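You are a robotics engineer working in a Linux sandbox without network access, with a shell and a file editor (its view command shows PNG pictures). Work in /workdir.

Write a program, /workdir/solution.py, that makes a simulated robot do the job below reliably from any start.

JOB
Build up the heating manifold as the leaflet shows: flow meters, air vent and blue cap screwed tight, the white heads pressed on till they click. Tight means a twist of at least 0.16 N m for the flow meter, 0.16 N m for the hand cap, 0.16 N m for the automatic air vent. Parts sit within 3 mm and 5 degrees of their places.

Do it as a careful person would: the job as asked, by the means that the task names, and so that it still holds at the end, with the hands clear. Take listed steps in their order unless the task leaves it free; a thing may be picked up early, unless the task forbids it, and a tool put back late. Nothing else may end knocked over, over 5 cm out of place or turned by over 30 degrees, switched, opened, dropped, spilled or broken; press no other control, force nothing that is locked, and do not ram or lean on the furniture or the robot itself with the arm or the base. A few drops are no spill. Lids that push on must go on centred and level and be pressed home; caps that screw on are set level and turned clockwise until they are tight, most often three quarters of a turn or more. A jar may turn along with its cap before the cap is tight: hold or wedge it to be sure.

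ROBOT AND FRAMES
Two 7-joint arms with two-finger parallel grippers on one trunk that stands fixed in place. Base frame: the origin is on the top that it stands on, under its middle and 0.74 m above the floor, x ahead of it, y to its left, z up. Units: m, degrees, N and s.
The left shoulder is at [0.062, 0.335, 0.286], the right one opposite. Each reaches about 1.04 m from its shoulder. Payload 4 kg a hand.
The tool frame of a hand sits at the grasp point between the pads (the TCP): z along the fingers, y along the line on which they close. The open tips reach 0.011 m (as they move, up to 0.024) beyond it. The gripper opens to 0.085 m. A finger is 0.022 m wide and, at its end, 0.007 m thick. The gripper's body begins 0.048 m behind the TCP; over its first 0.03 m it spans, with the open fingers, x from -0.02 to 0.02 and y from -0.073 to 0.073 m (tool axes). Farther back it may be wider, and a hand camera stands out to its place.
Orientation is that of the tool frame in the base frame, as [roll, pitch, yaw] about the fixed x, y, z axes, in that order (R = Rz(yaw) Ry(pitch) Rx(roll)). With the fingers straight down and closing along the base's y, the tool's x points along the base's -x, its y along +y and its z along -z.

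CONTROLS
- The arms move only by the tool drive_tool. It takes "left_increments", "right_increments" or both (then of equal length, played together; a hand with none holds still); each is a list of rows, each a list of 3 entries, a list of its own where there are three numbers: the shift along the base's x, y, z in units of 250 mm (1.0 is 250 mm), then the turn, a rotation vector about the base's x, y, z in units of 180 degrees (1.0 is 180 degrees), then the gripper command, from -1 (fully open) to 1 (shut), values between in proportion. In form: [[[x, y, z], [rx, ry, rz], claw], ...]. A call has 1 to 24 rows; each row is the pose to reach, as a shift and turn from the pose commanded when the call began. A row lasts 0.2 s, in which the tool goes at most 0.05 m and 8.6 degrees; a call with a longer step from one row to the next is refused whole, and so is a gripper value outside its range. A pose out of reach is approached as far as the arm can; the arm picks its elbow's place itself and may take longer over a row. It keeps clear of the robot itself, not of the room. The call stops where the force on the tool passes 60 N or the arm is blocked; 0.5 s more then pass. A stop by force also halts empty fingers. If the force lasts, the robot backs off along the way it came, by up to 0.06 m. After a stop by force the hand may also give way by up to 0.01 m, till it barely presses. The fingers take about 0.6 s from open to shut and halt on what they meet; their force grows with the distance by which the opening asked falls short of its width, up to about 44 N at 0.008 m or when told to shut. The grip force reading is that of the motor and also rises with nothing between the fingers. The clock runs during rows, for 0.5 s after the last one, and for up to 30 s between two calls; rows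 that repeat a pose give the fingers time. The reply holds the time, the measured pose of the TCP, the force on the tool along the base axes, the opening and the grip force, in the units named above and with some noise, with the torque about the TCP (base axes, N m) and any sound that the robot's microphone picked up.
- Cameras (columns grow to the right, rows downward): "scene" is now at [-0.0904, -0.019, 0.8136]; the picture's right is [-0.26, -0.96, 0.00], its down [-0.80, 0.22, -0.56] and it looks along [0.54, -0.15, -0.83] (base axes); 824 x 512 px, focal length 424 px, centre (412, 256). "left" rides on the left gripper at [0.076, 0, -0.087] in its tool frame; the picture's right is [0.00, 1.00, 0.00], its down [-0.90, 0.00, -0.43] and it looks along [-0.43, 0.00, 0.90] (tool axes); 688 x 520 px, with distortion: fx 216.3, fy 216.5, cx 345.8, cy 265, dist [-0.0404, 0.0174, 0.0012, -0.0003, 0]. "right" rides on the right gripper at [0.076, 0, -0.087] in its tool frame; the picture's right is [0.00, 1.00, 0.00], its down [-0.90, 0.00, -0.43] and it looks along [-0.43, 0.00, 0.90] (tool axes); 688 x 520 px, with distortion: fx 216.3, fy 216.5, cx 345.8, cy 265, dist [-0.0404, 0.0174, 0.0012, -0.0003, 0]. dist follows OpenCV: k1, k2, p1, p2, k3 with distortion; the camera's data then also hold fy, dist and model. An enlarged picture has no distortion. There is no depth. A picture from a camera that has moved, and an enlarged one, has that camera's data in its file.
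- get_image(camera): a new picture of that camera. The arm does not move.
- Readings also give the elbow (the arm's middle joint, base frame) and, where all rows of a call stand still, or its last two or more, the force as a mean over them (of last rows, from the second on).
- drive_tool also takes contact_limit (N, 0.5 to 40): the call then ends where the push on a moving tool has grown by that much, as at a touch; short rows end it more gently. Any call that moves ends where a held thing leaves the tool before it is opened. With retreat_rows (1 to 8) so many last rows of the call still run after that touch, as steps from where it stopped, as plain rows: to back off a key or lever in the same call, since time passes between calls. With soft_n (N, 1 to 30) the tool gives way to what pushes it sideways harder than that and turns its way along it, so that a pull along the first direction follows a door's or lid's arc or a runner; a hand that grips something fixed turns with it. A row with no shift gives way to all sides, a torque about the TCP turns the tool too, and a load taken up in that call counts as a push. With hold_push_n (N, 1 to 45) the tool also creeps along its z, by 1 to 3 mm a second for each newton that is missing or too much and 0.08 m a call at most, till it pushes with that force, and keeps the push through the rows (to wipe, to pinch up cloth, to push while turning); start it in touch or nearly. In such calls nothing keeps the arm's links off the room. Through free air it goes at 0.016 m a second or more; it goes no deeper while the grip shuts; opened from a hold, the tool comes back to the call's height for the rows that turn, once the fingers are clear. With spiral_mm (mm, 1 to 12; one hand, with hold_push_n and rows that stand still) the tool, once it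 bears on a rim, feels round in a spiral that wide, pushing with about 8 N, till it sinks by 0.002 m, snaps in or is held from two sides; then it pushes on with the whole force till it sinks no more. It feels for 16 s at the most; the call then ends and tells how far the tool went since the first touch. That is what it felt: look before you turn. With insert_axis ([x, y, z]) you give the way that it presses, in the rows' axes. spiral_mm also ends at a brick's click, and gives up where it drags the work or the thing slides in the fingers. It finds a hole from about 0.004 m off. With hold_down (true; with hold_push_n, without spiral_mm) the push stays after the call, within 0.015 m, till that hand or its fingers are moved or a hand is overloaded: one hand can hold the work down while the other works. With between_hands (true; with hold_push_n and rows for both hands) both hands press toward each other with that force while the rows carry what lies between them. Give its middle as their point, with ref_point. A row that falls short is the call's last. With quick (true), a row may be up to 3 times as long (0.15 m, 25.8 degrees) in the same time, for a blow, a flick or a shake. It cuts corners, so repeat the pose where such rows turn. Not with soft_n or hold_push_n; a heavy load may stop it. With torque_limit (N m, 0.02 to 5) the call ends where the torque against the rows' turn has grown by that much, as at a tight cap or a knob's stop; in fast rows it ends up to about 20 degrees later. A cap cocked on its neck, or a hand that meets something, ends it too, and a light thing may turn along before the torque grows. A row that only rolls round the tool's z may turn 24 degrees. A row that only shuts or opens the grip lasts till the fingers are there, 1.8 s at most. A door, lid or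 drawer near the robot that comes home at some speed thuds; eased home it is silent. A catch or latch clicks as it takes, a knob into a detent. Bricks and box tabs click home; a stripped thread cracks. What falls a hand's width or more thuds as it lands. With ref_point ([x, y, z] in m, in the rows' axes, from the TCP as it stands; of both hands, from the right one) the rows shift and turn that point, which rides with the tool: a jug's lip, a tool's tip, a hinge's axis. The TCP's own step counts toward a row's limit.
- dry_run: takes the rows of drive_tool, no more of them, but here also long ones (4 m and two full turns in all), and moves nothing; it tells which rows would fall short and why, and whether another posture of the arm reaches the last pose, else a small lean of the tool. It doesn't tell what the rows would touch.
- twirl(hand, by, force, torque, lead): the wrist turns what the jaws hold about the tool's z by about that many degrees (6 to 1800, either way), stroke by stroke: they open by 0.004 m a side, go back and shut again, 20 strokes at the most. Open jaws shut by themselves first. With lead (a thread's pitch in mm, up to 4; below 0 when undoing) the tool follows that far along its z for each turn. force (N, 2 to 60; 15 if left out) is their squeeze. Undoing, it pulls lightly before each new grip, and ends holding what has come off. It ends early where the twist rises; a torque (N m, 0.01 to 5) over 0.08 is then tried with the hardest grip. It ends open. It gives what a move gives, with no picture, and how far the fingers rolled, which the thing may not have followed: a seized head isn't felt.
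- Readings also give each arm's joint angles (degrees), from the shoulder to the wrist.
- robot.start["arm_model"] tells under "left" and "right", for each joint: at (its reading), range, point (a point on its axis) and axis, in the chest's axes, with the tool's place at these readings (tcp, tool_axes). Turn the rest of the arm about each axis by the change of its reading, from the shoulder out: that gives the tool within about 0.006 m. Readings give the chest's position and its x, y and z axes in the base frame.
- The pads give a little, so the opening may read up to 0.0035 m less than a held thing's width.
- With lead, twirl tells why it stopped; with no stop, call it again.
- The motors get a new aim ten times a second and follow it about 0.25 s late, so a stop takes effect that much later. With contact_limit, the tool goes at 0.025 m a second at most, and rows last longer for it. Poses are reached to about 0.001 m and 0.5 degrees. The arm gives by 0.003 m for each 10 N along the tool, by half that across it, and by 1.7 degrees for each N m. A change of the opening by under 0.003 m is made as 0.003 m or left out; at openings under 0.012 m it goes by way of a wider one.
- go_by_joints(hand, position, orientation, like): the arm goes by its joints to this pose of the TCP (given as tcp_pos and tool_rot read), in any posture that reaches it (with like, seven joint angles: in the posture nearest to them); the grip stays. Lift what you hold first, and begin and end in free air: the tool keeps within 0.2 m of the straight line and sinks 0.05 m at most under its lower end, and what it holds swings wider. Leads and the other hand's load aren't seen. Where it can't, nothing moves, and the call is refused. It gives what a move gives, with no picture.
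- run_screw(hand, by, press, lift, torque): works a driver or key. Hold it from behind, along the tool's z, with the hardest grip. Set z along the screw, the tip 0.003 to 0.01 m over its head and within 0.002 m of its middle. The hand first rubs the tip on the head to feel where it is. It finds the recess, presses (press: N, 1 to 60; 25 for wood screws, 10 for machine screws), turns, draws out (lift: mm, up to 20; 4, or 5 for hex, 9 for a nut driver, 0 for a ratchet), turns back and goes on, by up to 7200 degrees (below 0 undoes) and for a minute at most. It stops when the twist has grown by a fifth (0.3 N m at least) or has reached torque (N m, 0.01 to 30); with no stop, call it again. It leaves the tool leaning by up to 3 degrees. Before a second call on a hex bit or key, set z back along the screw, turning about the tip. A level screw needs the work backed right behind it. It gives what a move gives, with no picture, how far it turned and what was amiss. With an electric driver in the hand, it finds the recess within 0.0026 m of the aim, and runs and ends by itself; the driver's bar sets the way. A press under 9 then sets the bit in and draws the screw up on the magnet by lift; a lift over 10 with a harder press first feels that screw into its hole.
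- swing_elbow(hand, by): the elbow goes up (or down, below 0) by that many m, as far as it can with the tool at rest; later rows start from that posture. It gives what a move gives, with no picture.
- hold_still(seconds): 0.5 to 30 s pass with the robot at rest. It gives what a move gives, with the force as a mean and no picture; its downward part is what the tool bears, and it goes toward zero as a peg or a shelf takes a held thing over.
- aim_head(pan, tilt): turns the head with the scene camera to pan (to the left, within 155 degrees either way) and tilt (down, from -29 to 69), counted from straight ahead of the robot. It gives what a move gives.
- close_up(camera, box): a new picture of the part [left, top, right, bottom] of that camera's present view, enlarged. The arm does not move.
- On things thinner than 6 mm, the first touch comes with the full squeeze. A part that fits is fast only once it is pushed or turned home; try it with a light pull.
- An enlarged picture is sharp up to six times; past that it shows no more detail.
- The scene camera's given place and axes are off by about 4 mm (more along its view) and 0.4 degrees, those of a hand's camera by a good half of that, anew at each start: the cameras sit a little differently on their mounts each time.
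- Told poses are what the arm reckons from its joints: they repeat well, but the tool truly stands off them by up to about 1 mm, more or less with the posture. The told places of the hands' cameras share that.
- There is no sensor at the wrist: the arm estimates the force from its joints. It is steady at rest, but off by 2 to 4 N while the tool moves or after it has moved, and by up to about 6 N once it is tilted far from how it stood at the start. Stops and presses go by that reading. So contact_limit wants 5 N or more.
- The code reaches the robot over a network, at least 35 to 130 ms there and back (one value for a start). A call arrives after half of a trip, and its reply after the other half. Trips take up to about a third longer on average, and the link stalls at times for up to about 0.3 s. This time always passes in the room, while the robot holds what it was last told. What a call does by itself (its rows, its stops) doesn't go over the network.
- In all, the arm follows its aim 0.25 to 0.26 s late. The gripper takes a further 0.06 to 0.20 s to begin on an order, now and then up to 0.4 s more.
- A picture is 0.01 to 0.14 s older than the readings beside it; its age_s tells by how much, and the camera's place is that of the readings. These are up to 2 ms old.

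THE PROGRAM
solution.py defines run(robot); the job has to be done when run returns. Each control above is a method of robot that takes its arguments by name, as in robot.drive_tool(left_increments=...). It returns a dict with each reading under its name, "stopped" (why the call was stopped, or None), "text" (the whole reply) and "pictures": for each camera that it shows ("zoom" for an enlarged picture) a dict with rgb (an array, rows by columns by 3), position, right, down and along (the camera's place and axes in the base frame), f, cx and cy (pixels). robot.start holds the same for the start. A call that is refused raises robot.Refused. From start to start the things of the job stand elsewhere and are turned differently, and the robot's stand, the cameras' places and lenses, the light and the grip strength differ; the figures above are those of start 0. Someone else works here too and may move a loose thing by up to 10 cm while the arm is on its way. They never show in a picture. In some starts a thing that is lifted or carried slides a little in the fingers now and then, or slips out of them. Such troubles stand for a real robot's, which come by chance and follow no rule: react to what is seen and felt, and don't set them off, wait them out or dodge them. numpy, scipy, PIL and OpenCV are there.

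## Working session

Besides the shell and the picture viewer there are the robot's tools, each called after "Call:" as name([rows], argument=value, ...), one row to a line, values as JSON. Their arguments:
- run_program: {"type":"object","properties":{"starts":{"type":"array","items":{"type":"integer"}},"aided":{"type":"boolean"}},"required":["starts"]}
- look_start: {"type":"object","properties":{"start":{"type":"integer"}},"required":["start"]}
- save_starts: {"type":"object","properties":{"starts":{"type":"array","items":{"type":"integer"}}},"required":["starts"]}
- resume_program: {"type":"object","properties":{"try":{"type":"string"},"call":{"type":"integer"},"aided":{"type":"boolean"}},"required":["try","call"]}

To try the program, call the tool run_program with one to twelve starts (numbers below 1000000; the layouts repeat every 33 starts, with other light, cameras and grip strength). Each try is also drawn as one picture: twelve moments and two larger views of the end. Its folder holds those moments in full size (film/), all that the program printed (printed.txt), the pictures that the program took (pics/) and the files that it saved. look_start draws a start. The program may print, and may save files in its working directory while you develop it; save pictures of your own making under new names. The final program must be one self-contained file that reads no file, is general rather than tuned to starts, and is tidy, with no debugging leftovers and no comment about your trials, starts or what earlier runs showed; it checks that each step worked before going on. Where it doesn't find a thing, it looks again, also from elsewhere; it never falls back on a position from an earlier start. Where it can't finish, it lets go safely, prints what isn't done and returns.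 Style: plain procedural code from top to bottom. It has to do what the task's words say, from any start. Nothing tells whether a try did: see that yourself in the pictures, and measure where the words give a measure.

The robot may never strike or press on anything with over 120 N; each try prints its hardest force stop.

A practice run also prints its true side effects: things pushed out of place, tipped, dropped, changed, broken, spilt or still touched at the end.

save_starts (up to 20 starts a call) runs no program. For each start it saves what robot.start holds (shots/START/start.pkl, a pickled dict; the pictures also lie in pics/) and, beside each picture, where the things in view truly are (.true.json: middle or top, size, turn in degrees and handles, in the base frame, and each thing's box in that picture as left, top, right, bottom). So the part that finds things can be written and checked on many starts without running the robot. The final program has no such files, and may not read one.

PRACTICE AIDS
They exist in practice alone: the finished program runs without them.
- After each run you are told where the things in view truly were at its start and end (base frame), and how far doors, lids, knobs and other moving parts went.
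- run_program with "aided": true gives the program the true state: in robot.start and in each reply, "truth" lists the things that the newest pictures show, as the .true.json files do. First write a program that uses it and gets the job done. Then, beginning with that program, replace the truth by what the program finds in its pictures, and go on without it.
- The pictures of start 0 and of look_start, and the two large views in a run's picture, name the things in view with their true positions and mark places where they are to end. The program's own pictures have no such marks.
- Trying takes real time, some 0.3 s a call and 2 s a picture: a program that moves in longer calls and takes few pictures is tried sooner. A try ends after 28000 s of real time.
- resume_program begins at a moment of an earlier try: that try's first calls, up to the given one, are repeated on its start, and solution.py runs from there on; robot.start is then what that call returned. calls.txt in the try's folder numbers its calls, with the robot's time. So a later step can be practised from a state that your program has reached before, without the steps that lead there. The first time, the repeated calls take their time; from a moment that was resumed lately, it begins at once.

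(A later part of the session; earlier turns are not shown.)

```bash
cd /workdir && cat src/m7_job.py
```

```text
# ---------------------------------------------------------------- looking

OVERVIEWS = [((0.54, -0.22, 0), 0.47, 70), ((0.60, -0.27, 0), 0.44, 0), ((0.50, -0.10, 0), 0.52, 40), ((0.55, -0.40, 0), 0.47, 20)]
SURVEY_PLACES = [(-0.5, 0.3), (-0.36, 0.28), (-0.2, 0.28), (-0.07, 0.28), (-0.07, 0.08), (-0.2, 0.08), (-0.36, 0.08), (-0.52, 0.1)]
WIDE, MEDIUM = (60, 0, 628, 426), (172, 32, 516, 290)  # boxes in the hand camera's view


def attempt(action, *arguments):
    """Does something that the job can go on without. True if it worked."""
    try:
        action(*arguments)
        return True
    except (Failed, S["robot"].Refused) as trouble:
        print("Passed over:", trouble)
        return False


def go_over(target, height):
    """Takes the camera to about that height over the target, as nearly straight above it as the arm allows."""
    joints = S["reply"]["right_joint angles"]
    if not S["held"] and (abs(joints[2]) > 60 or joints[5] < 0):  # the elbow has swung aside or the wrist has flipped
        straighten_arm()
    options = [(rise, heading, back) for rise in (0, 0.03, 0.07, 0.12) for heading in range(0, 360, 20) for back in (0, 0.025, 0.05, 0.08)]
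    poses = [camera_over(target, height + rise, heading, -back) for rise, heading, back in options]
    places, rots = np.array([p[0] for p in poses]), np.array([p[1] for p in poses])
    swing = Rotation.from_matrix(rots @ tool_pose()[1].T).magnitude()
    cost = np.array(options) @ (25, 0, 50) + 0.3 * swing + posture_cost(places, rots, [])
    cost[clearance(places, rots, moving_spheres(), others()) < 0.015] = np.inf
    if not np.isfinite(cost.min()):
        raise Failed("there is no place to look from")
    travel(places[cost.argmin()], rots[cost.argmin()])


def learn_mount():
    """Views the empty bores from all sides to learn how the camera truly sits. True if the views agree."""
    bores = np.array([port(*bore) for bore in BORES])
    pictures = []
    for heading, height in ((-120, 0.2), (-50, 0.29), (20, 0.16), (90, 0.29), (160, 0.2)):
        place, rot = camera_over(bores.mean(0), height, heading, 0.02)
        if np.isfinite(posture_cost(place[None], rot[None], [])[0]) and attempt(travel, place, rot):
            pictures.append(snap_points(bores, 0.02))
    fit_mount(pictures)
    return len(pictures) > 2 and fit_mount(pictures) < 0.0005


def get_bearings():
    """Finds the manifold and the bench, and learns the camera's mount and the shade of the wood."""
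    for view in OVERVIEWS:
        straight(*camera_over(*view))
        picture = snap(WIDE)
        learn_wood(picture, free_of_hand(picture))
        if find_manifold(picture) and find_bench(picture) and learn_mount() and find_bench(settle_camera(picture)):
            learn_wood(picture, bench_mask(picture))
            return
        S["mount"] = np.zeros(6)
        straighten_arm()
    raise Failed("the manifold is not to be found")


def find_manifold_again():
    for view in OVERVIEWS:
        travel(*camera_over(*view))
        if find_manifold(snap(WIDE)):
            go_over(port("red", 2) / 2 + port("blue", 3) / 2, 0.26)
            picture = snap_points([middle(group[0]) for group in manifold_groups()], 0.03)
            if fit_manifold(read_colours(picture, bench_mask(picture)), [0.002, 0.002, 1.0], 0.06) > 0.35:
                return
    raise Failed("the manifold is not to be found")


def parts_missing():
    return len(steps_left()) - len(S["loose"]) - bool(S["held"])


def survey():
    """Looks over the whole bench for loose parts, and again from other places while some are missing."""
    for aside in (0.0, 0.04, -0.04):
        pictures = []
        for x, y in SURVEY_PLACES:
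            if attempt(go_over, to_base("bench", [x + aside, y + abs(aside), 0]), 0.3):
                pictures.append(snap(MEDIUM))
        fit_bench(pictures)
        renew_parts(pictures)
        if parts_missing() <= 0:
            return


def look_closely(part):
    """Finds a part and its neighbours anew from above. Returns it, or None if it is no longer near there."""
    go_over(middle(part) * [1, 1, 0], 0.19)
    S["loose"] = [p for p in S["loose"] if p is not part]
    renew_parts([snap_points(middle(part), 0.085)])
    near = [p for p in S["loose"] if p["kind"] == part["kind"] and np.linalg.norm(middle(p) - middle(part)) < 0.03]
    found = min(near, key=lambda p: np.linalg.norm(middle(p) - middle(part)), default=None)
    if found:
        found["moves"] = part.get("moves", 0)
    return found


def still_there(part):
    """Whether a picture from where the hand stands still shows the part in its place."""
    picture = snap_points(middle(part), 0.05)
    shown = bench_mask(picture)
    view = cut_out(read_colours(picture, shown), shown, middle(part), 0.042)
    if view is None or shown_share(view, part) < 0.4:
        return True

    def shifted(shift):
        return dict(part, base=part["base"] + [shift[0], shift[1], 0])

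    shift = climb(lambda shift: score([view], shifted(shift)), np.zeros(2), [0.0016, 0.0016], 0.2)[0]
    return np.linalg.norm(shift) < 0.003 and max(agreement([view], [shifted(shift)])) > 0.35


def measure_port(bar, number, maybe=None):
    """Measures from straight above where a port is now. maybe is a kind of part that may stand on it."""
    for _ in range(3):
        go_over(port(bar, number), 0.17 + (0.02 if bar == "red" else 0))
        before = port(bar, number)
        picture = read_colours(snap_points(before, 0.045))
        if centre_on_port(picture, bar, number, maybe) and np.linalg.norm(port(bar, number) - before) < 0.003:
            return
        find_manifold_again()
    raise Failed("the port is not to be made out")


def manifold_stayed():
    """Whether a picture from where the hand stands shows the manifold where it was measured."""
    known, picture = S["manifold"], snap(WIDE)
    agrees = fit_manifold(read_colours(picture, bench_mask(picture)), [0.002, 0.002, 0], 0.2)
    moved, S["manifold"] = np.linalg.norm(S["manifold"][0] - known[0]), known
    return agrees > 0.25 and moved < 0.003


# ---------------------------------------------------------------- taking parts

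def back_off():
    withdraw(-STAND_OFF * tool_pose()[1][:, 2])


def ease_off():
    """Raises the aim till the tool no longer presses down."""
    for _ in range(4):
        push = S["reply"]["right_ft_force"][2]
        if push > 5:
            straight(S["aim"][0] + 0.0004 * push * Z)


def let_go(gap=0.007):
    ease_off()
    set_opening(opening() + 2 * gap)
    S["held"] = None


def empty_hand():
    """Lowers whatever is between the fingers onto the bench and lets go of it."""
    S["held"] = None
    stand(3)
    if S["width"] == 0 and opening() > 0.004:
        place, rot = tool_pose()
        if place[2] > 0.08:
            withdraw(max(0.0, 0.25 - place[2]) * Z)
            straight(free_spots(place)[0] * [1, 1, 0] + 0.25 * Z)
        place, spheres = tool_pose()[0], hand_spheres(opening() + 0.014)
        straight(place * [1, 1, 0] + (0.003 - np.min(spheres[:, :3] @ rot[2] - spheres[:, 3])) * Z, step=0.005, contact_limit=6)
        let_go()
    if tool_pose()[0][2] < 0.2:
        back_off()


def pick_up(part, grip, check):
    """Takes a resting part and lifts it a little. False if the check shows that it has been moved in the meantime."""
    place, rot = grip["place"], grip["rot"]
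    S["width"] = grip["width"] + 2 * grip["gap"]
    travel(place - STAND_OFF * rot[:, 2], rot)
    if check and not still_there(part):
        return False
    if not straight(place, rot, step=0.005, contact_limit=12):
        raise Failed("the fingers met something on the way to the " + part["kind"])
    set_opening(0)
    if abs(opening() - grip["width"]) > 0.004:
        set_opening(grip["width"] + 2 * grip["gap"])
        raise Failed("the fingers missed the " + part["kind"])
    held = in_tool(part, *tool_pose())
    axis = np.round(held["axis"]) if abs(held["axis"][1]) > 0.5 else unit(held["axis"] * [1, 0, 1])
    centre = middle(held) * [1, 0, 1]  # the pads centre it and set it straight
    S["held"] = dict(make_part(part["kind"], centre - axis * height_of(part["kind"]) / 2, axis),
                     width=grip["width"], set_down_tilt=grip["set_down_tilt"], moves=part.get("moves", 0))
    S["loose"] = [p for p in S["loose"] if p is not part]
    above = clearance(place + np.outer([0.004, 0.015, 0.03, 0.05], Z), [rot] * 4, moving_spheres(), others())
    if above[1:].min() > min(above[0], 0.004) - 0.001:
        straight(place + 0.025 * Z, step=0.0125)
    else:  # something overhangs it
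        straight(place + 0.003 * Z)
        straight(place + 0.003 * Z - STAND_OFF * rot[:, 2], step=0.005, contact_limit=15)
    check_hold()
    return True


def set_down(tilt):
    """Leaves the held part on a free spot of the bench, at that tilt. Returns it as it should rest there."""
    spot = choose_set_down(S["held"], tilt, tool_pose()[0])
    if spot is None:
        raise Failed("there is no room to set the " + S["held"]["kind"] + " down")
    part, place, rot = dict(spot["part"], moves=S["held"]["moves"] + 1), spot["place"], spot["rot"]
    travel(place + STAND_OFF * Z, rot)
    for _ in range(3):
        if tool_pose()[0][2] > place[2] + 0.002:
            straight(place - 0.004 * Z, rot, step=0.003, contact_limit=6)
            check_hold()
    if tool_pose()[0][2] > place[2] + 0.009:
        withdraw(0.04 * Z)
        raise Failed("something is in the way of setting the " + part["kind"] + " down")
    let_go()
    back_off()
    S["loose"].append(part)
    return part


def drag(part):
    """Draws a part that the fingers can't get at into the open, with the shut tips pressing lightly on its top."""
    way = choose_drag(part)
    if way is None:
        raise Failed("the fingers can't get at the " + part["kind"])
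    place, rot, shift = way
    S["width"], back = 0.0, 0.02 * (Z - rot[:, 2])
    travel(place + back, rot)
    straight(place - 0.1 * back, rot, step=0.003, contact_limit=6)
    if tool_pose()[0][2] < place[2] + 0.004:
        pressing = dict(hold_push_n=6, insert_axis=[0, 0, -1])
        stand(3, **pressing)
        straight(S["aim"][0] + shift, step=0.003, **pressing)
        part["base"] = part["base"] + (tool_pose()[0] - place) * [1, 1, 0]
    withdraw(back)


def clear_corners():
    """Draws out the parts that the fingers would not get at once the parts before them are fitted."""
    def is_hemmed_in(part):
        turn_comes = max(i for i, step in enumerate(STEPS) if step[0] == part["kind"])
        return not is_roomy(choose_grip(part, [seated(*step) for step in STEPS[:turn_comes]] + valves()))

    def draw_out(part):
        for _ in range(3):
            part = look_closely(part)
            if part and is_hemmed_in(part):
                drag(part)
            else:
                return

    for part in [part for part in S["loose"] if is_hemmed_in(part)]:
        attempt(draw_out, part)


def choose_part(kind, goal):
    """The loose part of that kind that is easiest to take."""
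    parts = [part for part in S["loose"] if part["kind"] == kind]
    if not parts:
        raise Failed("no " + kind + " is to be found")
    if len(parts) == 1:
        return parts[0]
    return min(parts, key=lambda p: (choose_grip(p, others(p)) or dict(cost=30))["cost"] + 3 * np.linalg.norm(middle(p) - goal))


def fetch(kind, goal):
    """Gets a part of that kind into the hand, held from above along its axis."""
    part, check, surveyed = None, True, False
    for _ in range(10):
        if S["held"] and S["held"]["set_down_tilt"] is not None:
            part = set_down(S["held"]["set_down_tilt"])
        if S["held"]:
            return
        part = look_closely(part or choose_part(kind, goal))
        if parts_missing() > 0 and not surveyed:
            survey()
            part, surveyed = None, True
        if part:
            grip = choose_grip(part, others(part))
            if is_roomy(grip) or grip and choose_drag(part) is None:
                check = pick_up(part, grip, check)
            else:
                drag(part)
    raise Failed("the " + kind + " can't be taken upright")


# ---------------------------------------------------------------- fitting parts

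SCREWED = ("flow meter", "air vent", "hand cap")
THREAD_START = 150  # degrees turned before the fingers first let go
TWIST = 0.35  # N m; well over what counts as tight, since the wrist reads it roughly
# Per pushed kind: the push while it is gripped and the one that seats it, in N, and how many mm over the port's rim
# its base must have come before it is let go.
PUSHED = {"seat bush": (30, 45, -1.8), "valve insert": (30, 45, -1.8), "actuator head": (40, 45, -3),
          "lock ring": (15, 15, 36), "thermometer": (12, 12, -6)}


def upright_pose(base, twist):
    """The best tool pose that has the held part standing with its base at that point, with room to turn it by twist."""
    held = S["held"]
    rots = turn(Z, np.arange(0, 360, 10.0)) @ tool_axes(Y, held["axis"]).T
    places = base - rots @ held["base"]
    margin = clearance(places, rots, hand_spheres(held["width"] + 0.012), others())
    swing = Rotation.from_matrix(rots @ tool_pose()[1].T).magnitude()
    cost = posture_cost(places, rots, [0.07 * Z]) + np.maximum(0, 0.012 - margin) / 0.002 + 0.2 * swing
    cost[inverse(places, rots)[0][:, 6] - twist < S["arm"]["range"][6, 0] + 10] = np.inf
    if not np.isfinite(cost.min()):
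        raise Failed("the port is out of reach")
    return places[cost.argmin()], rots[cost.argmin()]


def held_base():
    return in_base(S["held"], *tool_pose())["base"]


def roll(angle, push):
    """Turns the tool clockwise about its own axis while it pushes."""
    place, rot = S["aim"]
    angles = np.linspace(0, angle, int(abs(angle) / 20) + 2)[1:]
    drive([place] * len(angles), rot @ turn(Z, angles), hold_push_n=push)
    check_hold()


def is_fast():
    """Pulls lightly at the held part. True if its port keeps it from rising."""
    ease_off()
    limit, pull = tool_pose()[0][2] + 0.0015, 0.0
    while pull < 0.02 and tool_pose()[0][2] < limit and S["reply"]["right_ft_force"][2] > -5:
        straight(S["aim"][0] + 0.002 * Z)
        pull += 0.002
    stayed = tool_pose()[0][2] < limit
    straight(S["aim"][0] - 0.7 * pull * Z, step=0.002)
    check_hold()
    return stayed


def start_thread(feel):
    """Turns the held part on its neck under a light push. True if the thread has taken it."""
    if feel:
        roll(-THREAD_START, 6)
        stand(4, hold_push_n=10, spiral_mm=4)
    stand(3, hold_push_n=10)
    roll(THREAD_START, 10)
    return is_fast()


def push_in(feel, rim):
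    """Pushes the held part on or into its port. True if it has entered far enough, has clicked or is fast."""
    push, _, entered = PUSHED[S["held"]["kind"]]
    stand(8, hold_push_n=push, **(dict(spiral_mm=4) if feel else {}))
    check_hold()
    has_sunk = held_base()[2] < rim + entered * MM or feel and "it sank" in (S["reply"]["stopped"] or "")
    return has_sunk or "snap" in S["reply"]["text"] or is_fast()


def put_on(kind, bar, number):
    """Brings the held part over its port and leaves it there, entered so far that it can't fall off."""
    clear = 0.022 + (SEAT["flow meter"] * MM + height_of("flow meter") - SEAT[kind] * MM if kind == "lock ring" else -SEAT[kind] * MM)
    for measured_anew in (False, True):
        place, rot = upright_pose(port(bar, number) + SEAT[kind] * MM * Z, THREAD_START * (kind in SCREWED))
        travel(place + clear * Z, rot)
        if measured_anew or manifold_stayed():
            break
        measure_port(bar, number)
    straight(place - 0.002 * Z, rot, step=0.003, contact_limit=7)
    check_hold()
    for feel in (False, True):
        if start_thread(feel) if kind in SCREWED else push_in(feel, port(bar, number)[2]):
            break
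    else:
        withdraw((place[2] + clear - tool_pose()[0][2]) * Z)
        raise Failed("the " + kind + " does not go on")
    if SEAT[kind] * MM + port(bar, number)[2] < held_base()[2] - 0.005 and kind in ("lock ring", "thermometer"):
        straight(np.array([*S["aim"][0][:2], place[2] - 0.002]), step=0.003, contact_limit=10)
    dragged = (held_base() - port(bar, number)) * [1, 1, 0]  # the manifold stands loose and follows the part
    S["manifold"] = (S["manifold"][0] + dragged, S["manifold"][1])
    let_go(0.005)


def upright_here():
    return downward(np.degrees(np.arctan2(*tool_pose()[1][1::-1, 0])))


def screw_tight(kind, bar, number):
    """Turns the part on that port, between the open fingers, till the twist has risen twice in a row."""
    tips = max(KINDS[kind]["tips"], 8) * MM  # high enough for the knuckles to clear the next flow meter
    if not settle(port(bar, number) + (tips - 0.003 + tip_reach(width_of(kind))) * Z, upright_here(), step=0.005, contact_limit=12):
        raise Failed("the fingers don't get round the " + kind)
    stops = 0
    for _ in range(6):
        reply = note(S["robot"].twirl(hand="right", by=1800, force=15, torque=TWIST, lead=1.5))
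        S["width"] = opening()
        stops = stops + 1 if "torque asked" in (reply["stopped"] or "") else 0
        if stops == 2:
            return
        if opening() < width_of(kind) - 0.005:
            raise Failed("the " + kind + " came off")
    raise Failed("the " + kind + " does not get tight")


def feel_top(kind, bar, number, press):
    """Feels with the finger tips how high a part stands over its seat, and presses it down if so told.

    Returns that height at the first touch and at the end; it is well below 0 where there is no such part.
    """
    straddle = 0.021 if kind == "lock ring" else 0.0
    seat = port(bar, number) + (SEAT[kind] * MM + height_of(kind) + tip_reach(straddle)) * Z
    over, rot = seat + (0.045 if straddle else 0.025) * Z, upright_here()
    withdraw(max(0.0, over[2] - tool_pose()[0][2]) * Z)
    S["width"] = straddle
    travel(over, rot)
    stand()
    for _ in range(2):
        if tool_pose()[0][2] > seat[2] - 0.004 and S["reply"]["right_ft_force"][2] < 4 and not reached(seat, rot, 0.0015):
            straight(seat - 0.008 * Z, rot, step=0.003, contact_limit=7)
    first = last = tool_pose()[0][2] - seat[2]
    for share, extra in ((0.7, 0), (0.7, 0), (0.85, 0), (1, 0), (1, 0), (1, 0.004)) if press and first > -0.003 else ():
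        stand(8, hold_push_n=share * PUSHED[kind][1])
        if extra:
            straight(S["aim"][0] - extra * Z, step=0.002)
        last = tool_pose()[0][2] - seat[2]
        if last < 0.001:
            break
    withdraw((over[2] - tool_pose()[0][2]) * Z)
    return first, last


def stands_on_port(kind, bar, number):
    """Looks and feels whether a part of that kind has come to stand on the port."""
    measure_port(bar, number, kind)
    height = feel_top(kind, bar, number, press=False)[0]
    return height > (0.002 if kind == "seat bush" else -0.0025)  # the bare rim is as high as a seated bush


def do_step(kind, bar, number, near_port=False):
    """Fits one part and makes sure that it sits on its seat. near_port tells that it may be there already.

    Returns whether a part had to be brought.
    """
    S["shunned"], brought = [], False
    for failures in range(10):
        S["whim"] = np.random.default_rng(failures).normal(0, 0.5 * min(failures, 3), (3, 3))
        S["daring"] = np.clip(failures - 2, 0, 3) * 0.002
        try:
            if failures and not S["held"]:
                empty_hand()
            if near_port and not S["held"] and stands_on_port(kind, bar, number):
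                if kind in SCREWED:
                    set_opening(width_of(kind) + 0.01)
            else:
                near_port = near_port and bool(S["held"])
                measure_port(bar, number)
                if failures and not near_port:
                    survey()
                fetch(kind, port(bar, number))
                near_port = brought = True
                put_on(kind, bar, number)
            if kind in SCREWED:
                screw_tight(kind, bar, number)
            first, last = feel_top(kind, bar, number, press=kind in PUSHED)
            if abs(last) > 0.002 or kind == "seat bush" and first < 0.002:
                raise Failed("the " + kind + " is not on its seat")
            S["done"].append((kind, bar, number))
            return brought
        except (Failed, S["robot"].Refused) as trouble:
            print("%s on %s port %d: %s" % (kind, bar, number, trouble))
    raise Failed("it did not work in several tries")


def doubtful_steps():
    """The steps whose parts a look from above does not show on top of their ports, and the heads, which a jolt can spring."""
    attempt(go_over, port("red", 2) / 2 + port("blue", 3) / 2, 0.26)
    picture = snap_points([middle(group[-1]) for group in manifold_groups()], 0.03)
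    fit_manifold(read_colours(picture, bench_mask(picture)), [0.002, 0.002, 0], 0.2)
    shown, doubtful = free_of_hand(picture), []
    for step in {step[1:]: step for step in STEPS if step in S["done"]}.values():
        view = cut_out(picture, shown, middle(seated(*step)), 0.04)
        if step[0] == "actuator head" or view is None or agreement([view], port_parts(*step[1:]))[0] < 0.2:
            doubtful.append(step)
    return doubtful


def check_work():
    """Goes over the doubtful steps again, till none of them needs its part brought anew."""
    for _ in range(3):
        brought = False
        for step in doubtful_steps():
            S["done"].remove(step)
            brought |= do_step(*step, near_port=True)
        if not brought:
            return


def run(robot):
    S.update(robot=robot, held=None, width=0.0, loose=[], done=[], mount=np.zeros(6), manifold=None,
             whim=0.0, daring=0.0, shunned=[])
    S["lens"] = {key: robot.start["pictures"]["right"][key] for key in ("f", "cx", "cy")}
    note(robot.start)
    learn_arm(robot.start)
    try:
        park_left_arm()
        straighten_arm()
        get_bearings()
        survey()
        clear_corners()
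        for step in STEPS:
            do_step(*step)
            if step in STEPS[-2:]:
                check_work()
    except (Failed, robot.Refused) as trouble:
        print("Stopped:", trouble)
        empty_hand()
    straighten_arm()
    for step in steps_left():
        print("Not done: %s on %s port %d" % step)
```

```bash
cd /workdir && cat src/m2_motion.py src/m3_plan.py
```

```text
# ---------------------------------------------------------------- moving

HOME = np.array([0.50, -0.30, 0.30])


def note(reply, aim=None):
    """Keeps the readings and the pose last commanded, from which the next rows count.

    That pose is the aim of the move, drawn toward the measured pose; it is the measured one where they are far apart.
    """
    S["reply"] = reply
    place, rot = S["aim"] = tool_pose()
    if aim and reached(*aim, within=0.0015, turned=1.0):
        swing = Rotation.from_matrix(rot @ aim[1].T).as_rotvec()
        S["aim"] = aim[0] + 0.25 * (place - aim[0]), Rotation.from_rotvec(0.25 * swing).as_matrix() @ aim[1]
    return reply


def tool_pose(hand="right"):
    reply = S["reply"]
    return np.array(reply[hand + "_tcp_pos"]), Rotation.from_euler("xyz", reply[hand + "_tool_rot"], degrees=True).as_matrix()


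def opening():
    return S["reply"]["right_opening"]


def claw_for(width):
    return float(np.clip(1 - width / 0.04265, -1, 1))


def reached(goal, goal_rot, within=0.004, turned=3.0):
    place, rot = tool_pose()
    return np.linalg.norm(place - goal) < within and Rotation.from_matrix(rot @ goal_rot.T).magnitude() < np.radians(turned)


def rows_for(start, places, rots, claw):
    return [[((p - start[0]) / 0.25).tolist(), (Rotation.from_matrix(r @ start[1].T).as_rotvec() / np.pi).tolist(), claw]
            for p, r in zip(places, rots)]


def line(start, goal, goal_rot, step):
    """Tool places and tool axes along a straight line."""
    swing = Rotation.from_matrix(goal_rot @ start[1].T).as_rotvec()
    count = int(max(np.linalg.norm(goal - start[0]) / step, np.degrees(np.linalg.norm(swing)) / 7)) + 1
    share = np.arange(1, count + 1)[:, None] / count
    return start[0] + share * (goal - start[0]), Rotation.from_rotvec(share * swing).as_matrix() @ start[1]


def drive(places, rots, **options):
    """Plays tool poses as rows; True if no call was stopped or fell short."""
    for first in range(0, len(places), 24):
        some = places[first:first + 24], rots[first:first + 24]
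        reply = S["robot"].drive_tool(right_increments=rows_for(S["aim"], *some, claw_for(S["width"])), **options)
        if note(reply, (some[0][-1], some[1][-1]))["stopped"] or "out of reach" in reply["text"]:
            return False
    return True


def straight(goal, goal_rot=None, step=0.04, **options):
    """Moves the tool along a straight line; True if it was not stopped."""
    return drive(*line(S["aim"], goal, S["aim"][1] if goal_rot is None else goal_rot, step), **options)


def settle(goal, goal_rot, **options):
    """Moves the tool straight to a pose, and makes up for what is lost where it has been pressing on something."""
    for _ in range(3):
        if not straight(goal, goal_rot, **options) or reached(goal, goal_rot, within=0.002):
            break
    return reached(goal, goal_rot, within=0.003)


def withdraw(shift):
    settle(tool_pose()[0] + shift, S["aim"][1], step=0.02)


def stand(rows=2, **options):
    """Rows that keep the pose last commanded; True if they were not stopped."""
    return drive([S["aim"][0]] * rows, [S["aim"][1]] * rows, **options)


def set_opening(width):
    S["width"] = width
    stand()


def joint_path(corners):
    """Joint angles along straight lines between those postures, close enough to be played as rows."""
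    path = [corners[0]]
    for a, b in zip(corners, corners[1:]):
        places, rots = forward(np.linspace(a, b, 21))[:2]
        shift = np.linalg.norm(np.diff(places, axis=0), axis=1).max() * 20
        swing = np.degrees(Rotation.from_matrix(rots[1:] @ rots[:-1].transpose(0, 2, 1)).magnitude().max()) * 20
        path += list(np.linspace(a, b, int(max(shift / 0.04, swing / 7)) + 2)[1:])


def moving_spheres():
    """The gripper, at the opening that it has and at the one asked, and what it holds."""
    spheres = [hand_spheres(opening())]
    if S["held"]:
        spheres.append(np.pad(part_points(S["held"]), ((0, 0), (0, 1))))
    elif abs(S["width"] - opening()) > 0.004:
        spheres.append(hand_spheres(S["width"]))
    return np.vstack(spheres)


def plan_way(goal, goal_rot):
    """The lowest free way to a tool pose: up, across and down. Returns joint angles."""
    place, rot = tool_pose()
    spheres, obstacles = moving_spheres(), others()
    at_ends = clearance([place, goal], [rot, goal_rot], spheres, obstacles) - 0.002
    home = inverse(HOME, downward(0))[0]
    lifts = np.array([0, 0.03, 0.06, 0.1, 0.15, 0.2])
    ups, up_room = inverse(place + np.outer(lifts, Z), [rot] * len(lifts))
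    downs, down_room = inverse(goal + np.outer(lifts, Z), [goal_rot] * len(lifts))
    if down_room[0] < 0:
        raise Failed("a pose is out of reach")
    if up_room[0] < -20:
        ups[0] = S["reply"]["right_joint angles"]
    pairs = sorted(((i, j) for i in range(len(lifts)) for j in range(len(lifts))
                    if (up_room[1:i + 1] > 0).all() and (down_room[:j + 1] > 0).all()), key=sum)
    for widening, via in ((0.2, []), (0.2, list(home)), (0, []), (0, list(home))):
        for i, j in pairs:
            path = joint_path([ups[0], ups[i]][:1 + (i > 0)] + via + [downs[j], downs[0]][j == 0:])
            fine = np.vstack([path, (path[1:] + path[:-1]) / 2])
            places, rots = forward(fine)[:2]
            away = np.linalg.norm(places[:, None, :2] - [place[:2], goal[:2]], axis=2)
            wanted = np.minimum(0.015, np.min(at_ends + widening * away, 1))
            if (clearance(places, rots, spheres, obstacles) >= wanted).all() and forearm_clearance(fine).min() > 0:
                return path
    raise Failed("no free way")


def travel(goal, goal_rot):
    """Takes the tool to a pose through free air. The pose stays on the list of the shunned if it doesn't get there."""
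    S["shunned"].append((goal, goal_rot))
    for _ in range(3):
        path = plan_way(goal, goal_rot)
        places, rots = forward(path[min(1, len(path) - 1):])[:2]
        places[-1], rots[-1] = goal, goal_rot
        free = drive(places, rots)
        check_hold()
        if free and reached(goal, goal_rot):
            S["shunned"].pop()
            return
        pressing = np.linalg.norm(S["reply"]["right_ft_force"]) > 10
        straighten_arm()
        if pressing:
            raise Failed("something is in the way")
    raise Failed("the arm does not get there")


def straighten_arm():
    """Lifts the tool and brings the arm into its elbow-up posture over the middle of the bench."""
    place, _ = tool_pose()
    straight(np.array([place[0], place[1], max(place[2], HOME[2])]))
    joints, angles = inverse(HOME, downward(0))[0][0], Rotation.from_matrix(downward(0)).as_euler("xyz", degrees=True)
    for _ in range(2):
        try:
            note(S["robot"].go_by_joints(hand="right", position=HOME.tolist(), orientation=angles.tolist(), like=joints.tolist()))
            return
        except S["robot"].Refused:
            straight(HOME, downward(0))


def park_left_arm():
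    rot = tool_pose("left")[1]
    for goal in ([tool_pose("left")[0][0] - 0.03, tool_pose("left")[0][1], 0.46], [0.33, 0.45, 0.46]):
        start = tool_pose("left")
        note(S["robot"].drive_tool(left_increments=rows_for(start, *line(start, np.array(goal), rot, 0.04), -1.0)))


def check_hold():
    """Fails, and the hand counts as empty, if the fingers have closed past the part that they held."""
    held = S["held"]
    if held and (opening() < held["width"] - 0.005 or "left the tool" in (S["reply"]["stopped"] or "")):
        S["held"] = None
        raise Failed("the " + held["kind"] + " slipped out")

# ---------------------------------------------------------------- choosing grips and places

STAND_OFF = 0.06


def width_of(kind):
    return 2 * KINDS[kind]["band"][2] * MM


def pad_places(kind, slant, tilts):
    """Places for the middle of the pads' tip edge on a part that is gripped at a slant to its axis.

    They lie in the plane of a pad: height along the part's axis and offset toward the hand. The pads stay
    above the bench while the part rests at the first of the tilts; at a second one, a short part may have
    to be let go just over it. Returns the places and a cost for each.
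    """
    low, high, radius = KINDS[kind]["band"]
    along = -np.array([np.cos(np.radians(slant)), np.sin(np.radians(slant))])
    side = np.array([along[1], -along[0]])

    def rate(tips):
        line = np.stack([np.arange(low, high, 0.5), np.zeros(2 * (high - low))], 1) - tips[:, None]
        bearing = np.sum((np.abs(line @ side) < 9) & (line @ along < -1.5) & (line @ along > -30), 1) / 2
        offset = tips - [(low + high) / 2, 0]
        cost = (1 - bearing / min(high - low, 18)).clip(0) * 2 + 0.02 * np.abs(offset @ side) + 0.06 * np.abs(offset @ along - 10)
        cost[bearing < 4] = np.inf
        for tilt, least in zip(tilts, (2, 2 if high - low > 17 else -1.5)):
            up = np.array([np.cos(np.radians(tilt)), np.sin(np.radians(tilt))])
            over_bench = tips @ up - 11 * abs(side @ up) + depth_below_base(kind, up[0]) / MM
            cost += np.where(over_bench < least, np.inf, 0.15 * np.maximum(0, 2 - over_bench))
        behind = np.maximum((tips - [height_of(kind) / MM, 0]) @ along, tips @ along) + radius * abs(along[1])
        return np.where(behind > 62, np.inf, cost)  # the part would touch the palm

    if slant == 0:
        tips = np.array([(KINDS[kind]["tips"] + less, 0.0) for less in (0, 2.5, 5)])
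        return tips * MM, np.where(np.isinf(rate(tips)), np.inf, [0, 1, 2.5])
    tips = np.array([(h, v) for h in np.arange(low - 12, high + 12, 0.5) for v in np.arange(-16, 5, 0.5)])
    tips = tips[np.argmin(rate(tips))] + np.array([shift * side - less * along for less in (0, 2.5, 5, 7.5) for shift in (0, -5, 5)])
    return tips * MM, rate(tips)


def grip_candidates(part, set_down_tilt):
    """Costs, tool places and tool axes of grips across a part's band.

    With set_down_tilt they allow setting it down at that tilt; with None they come along its axis.
    """
    kind, axis = part["kind"], part["axis"]
    tilt = angle_between(axis, Z)
    upper = unit(Z - axis * axis[2]) if 15 < tilt < 165 else across_axis(axis)[0]
    shut = hand_spheres(width_of(kind))
    found = []
    for slant in [0] if set_down_tilt is None else range(0, 181, 10):
        if abs(tilt - slant) > 61 or set_down_tilt is not None and abs(set_down_tilt - slant) > 71:
            continue
        tips, costs = pad_places(kind, slant, [tilt] + ([] if set_down_tilt is None else [set_down_tilt]))
        for outward in turn(axis, np.arange(0, 360, 12.0)) @ upper:
            along = -np.cos(np.radians(slant)) * axis - np.sin(np.radians(slant)) * outward
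            closing = np.cross(axis, outward)
            if along[2] > -0.48 or abs(closing[2]) > 0.6:
                continue
            places = part["base"] + tips @ [axis, outward] - tip_reach(width_of(kind)) * along
            for rot in (tool_axes(closing, along), tool_axes(-closing, along))[:1 + (slant > 0)]:
                cost = costs + angle_between(along, -Z) / 60 + 3 * abs(closing[2])
                if set_down_tilt is not None:
                    up = np.cos(np.radians(set_down_tilt)) * axis + np.sin(np.radians(set_down_tilt)) * outward
                    lowest = (places - part["base"]) @ up + np.min((shut[:, :3] @ rot.T @ up - shut[:, 3])[shut[:, 3] > 0])
                    cost = cost + (abs(set_down_tilt - slant) / 55) ** 2
                    cost[lowest + depth_below_base(kind, up @ axis) < 0.006] = np.inf
                found += [(c, p, rot) for c, p in zip(cost, places) if np.isfinite(c)]
    return found


def end_grip_candidates(part):
    """Costs, tool places and tool axes of grips on both ends of a lying part."""
    axis, width = part["axis"], height_of(part["kind"])
    pads = hand_spheres(width)
    pads, found = pads[pads[:, 3] == 0, :3], []
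    stack = [cylinder for cylinder in KINDS[part["kind"]]["stack"] if cylinder[1] > cylinder[0]]
    depths = [9, 6, 3] + [depth for depth in (0, -3, -6, -9) if depth > 6 - min(stack[0][2], stack[-1][2])]  # past its axis
    for along in turn(axis, np.arange(-60, 61, 6.0)) @ unit(axis * axis[2] - Z):
        for rot in (tool_axes(axis, along), tool_axes(-axis, along)):
            for shift, _, depth, _ in grid([0, -4, 4, -7, 7], [0], depths, 0):
                place = middle(part) + rot @ [shift * MM, 0, depth * MM - tip_reach(width)]
                if (place + pads @ rot.T)[:, 2].min() > floor_height(middle(part)) + 0.002:
                    found.append((angle_between(along, -Z) / 60 + (9 - depth) / 6 + (shift / 5) ** 2, place, rot))
    return found


def posture_cost(places, rots, offsets):
    """How awkward the arm stands at these poses and at the offsets from them; inf where it can't.

    Poses near one that it did not get to cost more. After any failure a random whim joins in,
    so that the next try goes about it in another way.
    """
    joints, room = inverse(np.vstack([places] + [places + o for o in offsets]), np.vstack([rots] * (1 + len(offsets))))
    joints, room = joints[:len(places)], room.reshape(-1, len(places)).min(0)
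    cost = np.maximum(0, 25 - room) / 15 + np.abs(joints[:, 6]) / 300 + np.abs(np.sum(rots * S["whim"], (1, 2)))
    for place, rot in S["shunned"]:
        cost += 6 * ((np.linalg.norm(places - place, axis=1) < 0.08) & (np.sum(rots * rot, (1, 2)) > 2.75))
    return np.where((room > 3) & (forearm_clearance(joints) > 0.005), cost, np.inf)


def best_grip(part, set_down_tilt, obstacles, worst=14.0, by_ends=False):
    """The cheapest free grip on a resting part, or None."""
    found = sorted(end_grip_candidates(part) if by_ends else grip_candidates(part, set_down_tilt), key=lambda f: f[0])
    costs, all_places, all_rots = (np.array([f[i] for f in found]) for i in range(3))
    width, best = (height_of if by_ends else width_of)(part["kind"]), None
    for first in range(0, len(costs), 150):
        if costs[first] > worst:
            break
        batch = slice(first, first + 150)
        margins = clearance(all_places[batch], all_rots[batch], hand_spheres(width + 0.002), obstacles, 0.008)
        keep = first + np.flatnonzero(margins > MM)
        if not len(keep):
            continue
        places, rots = all_places[keep], all_rots[keep]
        back = -STAND_OFF * rots[:, :, 2]
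        cost = costs[keep] + posture_cost(places, rots, [back]) + np.maximum(0, 0.009 - margins[keep - first]) / 0.004
        for gap, penalty in ((0.007, 0.0), (0.004, 0.6), (0.002, 1.8)):
            live = np.flatnonzero(cost + penalty < worst)
            if not len(live):
                break
            spheres = hand_spheres(width + 2 * gap)
            margin = np.min([clearance((places + share * back)[live], rots[live], spheres, obstacles, 0.008)
                             for share in (0, 0.25, 0.6, 1)], 0)
            total = np.where(margin > MM, cost[live] + penalty + np.maximum(0, 0.009 - margin) / 0.003, np.inf)
            i = np.argmin(total)
            if total[i] < worst:
                worst = total[i]
                best = dict(place=places[live[i]], rot=rots[live[i]], width=width, gap=gap, cost=worst,
                            margin=margin[i], set_down_tilt=set_down_tilt)
    return best


def choose_grip(part, obstacles):
    """A grip along the axis from above if there is a good one, else one for setting the part down in a better way."""
    tilt, lying = angle_between(part["axis"], Z), min(KINDS[part["kind"]]["rests"], key=lambda rest: abs(rest - 90))
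    ways = [(0, None, False)] * (tilt < 15) + [(3.5, 0, False)] + [(6.5, lying, False)] * (tilt > 15) + [(9, lying, True)] * (75 < tilt < 105)
    best = None
    for extra, set_down_tilt, by_ends in ways:
        extra += 3 * part.get("moves", 0) * (set_down_tilt == lying)
        worst = best["cost"] - extra if best else 14.0
        grip = best_grip(part, set_down_tilt, obstacles, worst, by_ends) if worst > 0 else None
        best = dict(grip, cost=grip["cost"] + extra) if grip else best
    return best


def is_roomy(grip):
    return grip is not None and grip["margin"] > 0.002


def choose_drag(part):
    """A tool pose with the shut finger tips on top of a part, and a shift that draws it into the open; or None."""
    obstacles, spheres, points = others(part), hand_spheres(0), part_points(part)
    top = part["base"] + part["axis"] * np.mean(KINDS[part["kind"]]["band"][:2]) * MM
    top[2] = points[:, 2].max()
    leans = [np.eye(3)] + [turn(turn(Z, way) @ X, lean) for lean in (8, 16, 24, 32) for way in range(0, 360, 20)]
    rots = np.array([lean @ downward(heading) for lean in leans for heading in range(0, 360, 15)])
    corners = np.array(grid([-0.011, 0.011], [-0.007, 0.007], [tip_reach(0)], 0))[:, :3] @ rots.transpose(0, 2, 1)
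    weights = np.exp(-corners[..., 2:] / MM)
    places = top - np.sum(weights * corners, 1) / np.sum(weights, 1)  # the lowest spot of the tips meets the top
    if abs(part["axis"][2]) < 0.9:  # a round top may meet their middle as well
        places, rots = np.vstack([places, top - corners.mean(1)]), np.vstack([rots, rots])

    def tightness(shifts):
        margin = np.min([clearance(places + shift, rots, spheres, obstacles) for shift in shifts], 0)
        return np.where(margin > 0.002, np.maximum(0, 0.009 - margin) / 0.0015, np.inf)

    def way_in(start):
        return [start + share * (Z - rots[:, :, 2]) for share in (0, 0.01, 0.02)]

    def gap(shift):
        return free_distance(points + shift + MM * Z, obstacles).min()

    cost = np.degrees(np.arccos(-rots[:, 2, 2].clip(-1, 1))) / 8 + posture_cost(places, rots, [0.03 * (Z - rots[:, :, 2])])
    keep = np.argsort(cost + tightness(way_in(0)))[:120]
    places, rots, cost, best = places[keep], rots[keep], cost[keep], (np.inf, None)
    for way in CIRCLE @ turn(Z, S["manifold"][1]).T[:2]:
        behind = -0.004 * way  # pressed ahead of its middle, the part would tip and stay behind
        tight = tightness(way_in(behind))
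        for shift in np.outer(np.arange(0.025, 0.28, 0.025), way):
            x, y, _ = from_base("bench", top + shift)
            tight = np.maximum(tight, tightness([shift, shift - 0.0125 * way]))
            rubs = min(gap(shift), gap(shift - 0.0125 * way)) < min(gap(0), 0) - MM
            if rubs or np.isinf(tight.min()) or not (0.035 - BENCH_LENGTH < x < -0.035 and 0.035 < y < 0.45):
                break
            room = free_distance((top + shift) * [1, 1, 0] + np.outer([0.03, 0.06, 0.1], Z), obstacles).min()
            total = cost + tight + posture_cost(places + shift, rots, []) + np.maximum(0, 0.06 - room) / 0.003 + 15 * np.linalg.norm(shift)
            best = min(best, (total.min(), (places[total.argmin()] + behind, rots[total.argmin()], shift)), key=lambda b: b[0])
    return best[1]


def in_tool(part, place, rot):
    return make_part(part["kind"], (part["base"] - place) @ rot, part["axis"] @ rot)


def in_base(held, place, rot):
    return make_part(held["kind"], place + rot @ held["base"], rot @ held["axis"])


def free_spots(near):
    """Roomy places on the bench, away from its edges, where the hand can come straight down; best first."""
    local = np.array([(x, y, 0.02) for x in np.arange(0.05 - BENCH_LENGTH, -0.08, 0.015) for y in np.arange(0.045, 0.33, 0.015)])
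    spots = to_base("bench", local)
    room = np.min([free_distance(spots + [0, 0, rise], others()) for rise in (-0.012, 0.0, 0.04)], 0)
    reach = np.linalg.norm((spots - S["arm"]["point"][1])[:, :2], axis=1)
    cost = np.maximum(0, 0.065 - room) / 0.01 + np.linalg.norm(spots - near, axis=1) / 0.15
    cost += np.maximum(0, np.abs(reach - 0.48) - 0.1) / 0.05 + np.maximum(0, 0.08 - local[:, 1]) / 0.03
    chosen = []
    for i in np.argsort(cost):
        if room[i] > 0.03 and 0.29 < reach[i] < 0.68 and all(np.linalg.norm(spots[i] - c) > 0.04 for c in chosen):
            chosen.append(spots[i])
    return chosen[:7]


def choose_set_down(held, tilt, near):
    """A tool pose that leaves the held part at rest at that tilt, so that it can be taken again in a better way."""
    kind = held["kind"]
    level = Y if abs(held["axis"][1]) < 0.5 else X
    in_hand = tool_axes(unit(level - held["axis"] * (held["axis"] @ level)), held["axis"])
    options = []
    for rank, spot in enumerate(free_spots(near)):
        for heading in np.arange(0, 360, 20.0):
            goal = resting(kind, spot, tilt, heading)
            for flip in (1, -1)[:1 + (tilt > 0)]:
                rot = tool_axes(flip * turn(Z, heading) @ Y, goal["axis"]) @ in_hand.T
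                if rot[2, 2] < -0.25:
                    options.append(dict(place=goal["base"] - rot @ held["base"], rot=rot, part=goal, cost=0.25 * rank))
    if not options:
        return None
    places, rots = np.array([o["place"] for o in options]), np.array([o["rot"] for o in options])
    back, up = -STAND_OFF * rots[:, :, 2], STAND_OFF * Z
    spheres = hand_spheres(held["width"] + 0.016)
    margin = np.min([clearance(places + shift, rots, spheres, others(), 0.012) for shift in (0, back / 2, back, up / 2, up)], 0)
    cost = np.array([o["cost"] for o in options]) + posture_cost(places, rots, [back, up])
    cost = np.where(margin > 0.003, cost + np.maximum(0, 0.012 - margin) / 0.004, np.inf)
    best, worst = None, np.inf
    for i in np.argsort(cost)[:25]:
        if not cost[i] < worst:
            break
        after = best_grip(options[i]["part"], None if tilt == 0 else 0, others(), 5.0)
        total = cost[i] + (max(0, after["cost"] - (1.0 if tilt == 0 else 2.5)) if after else 6)
        if total < worst:
            best, worst = options[i], total
    return best
```

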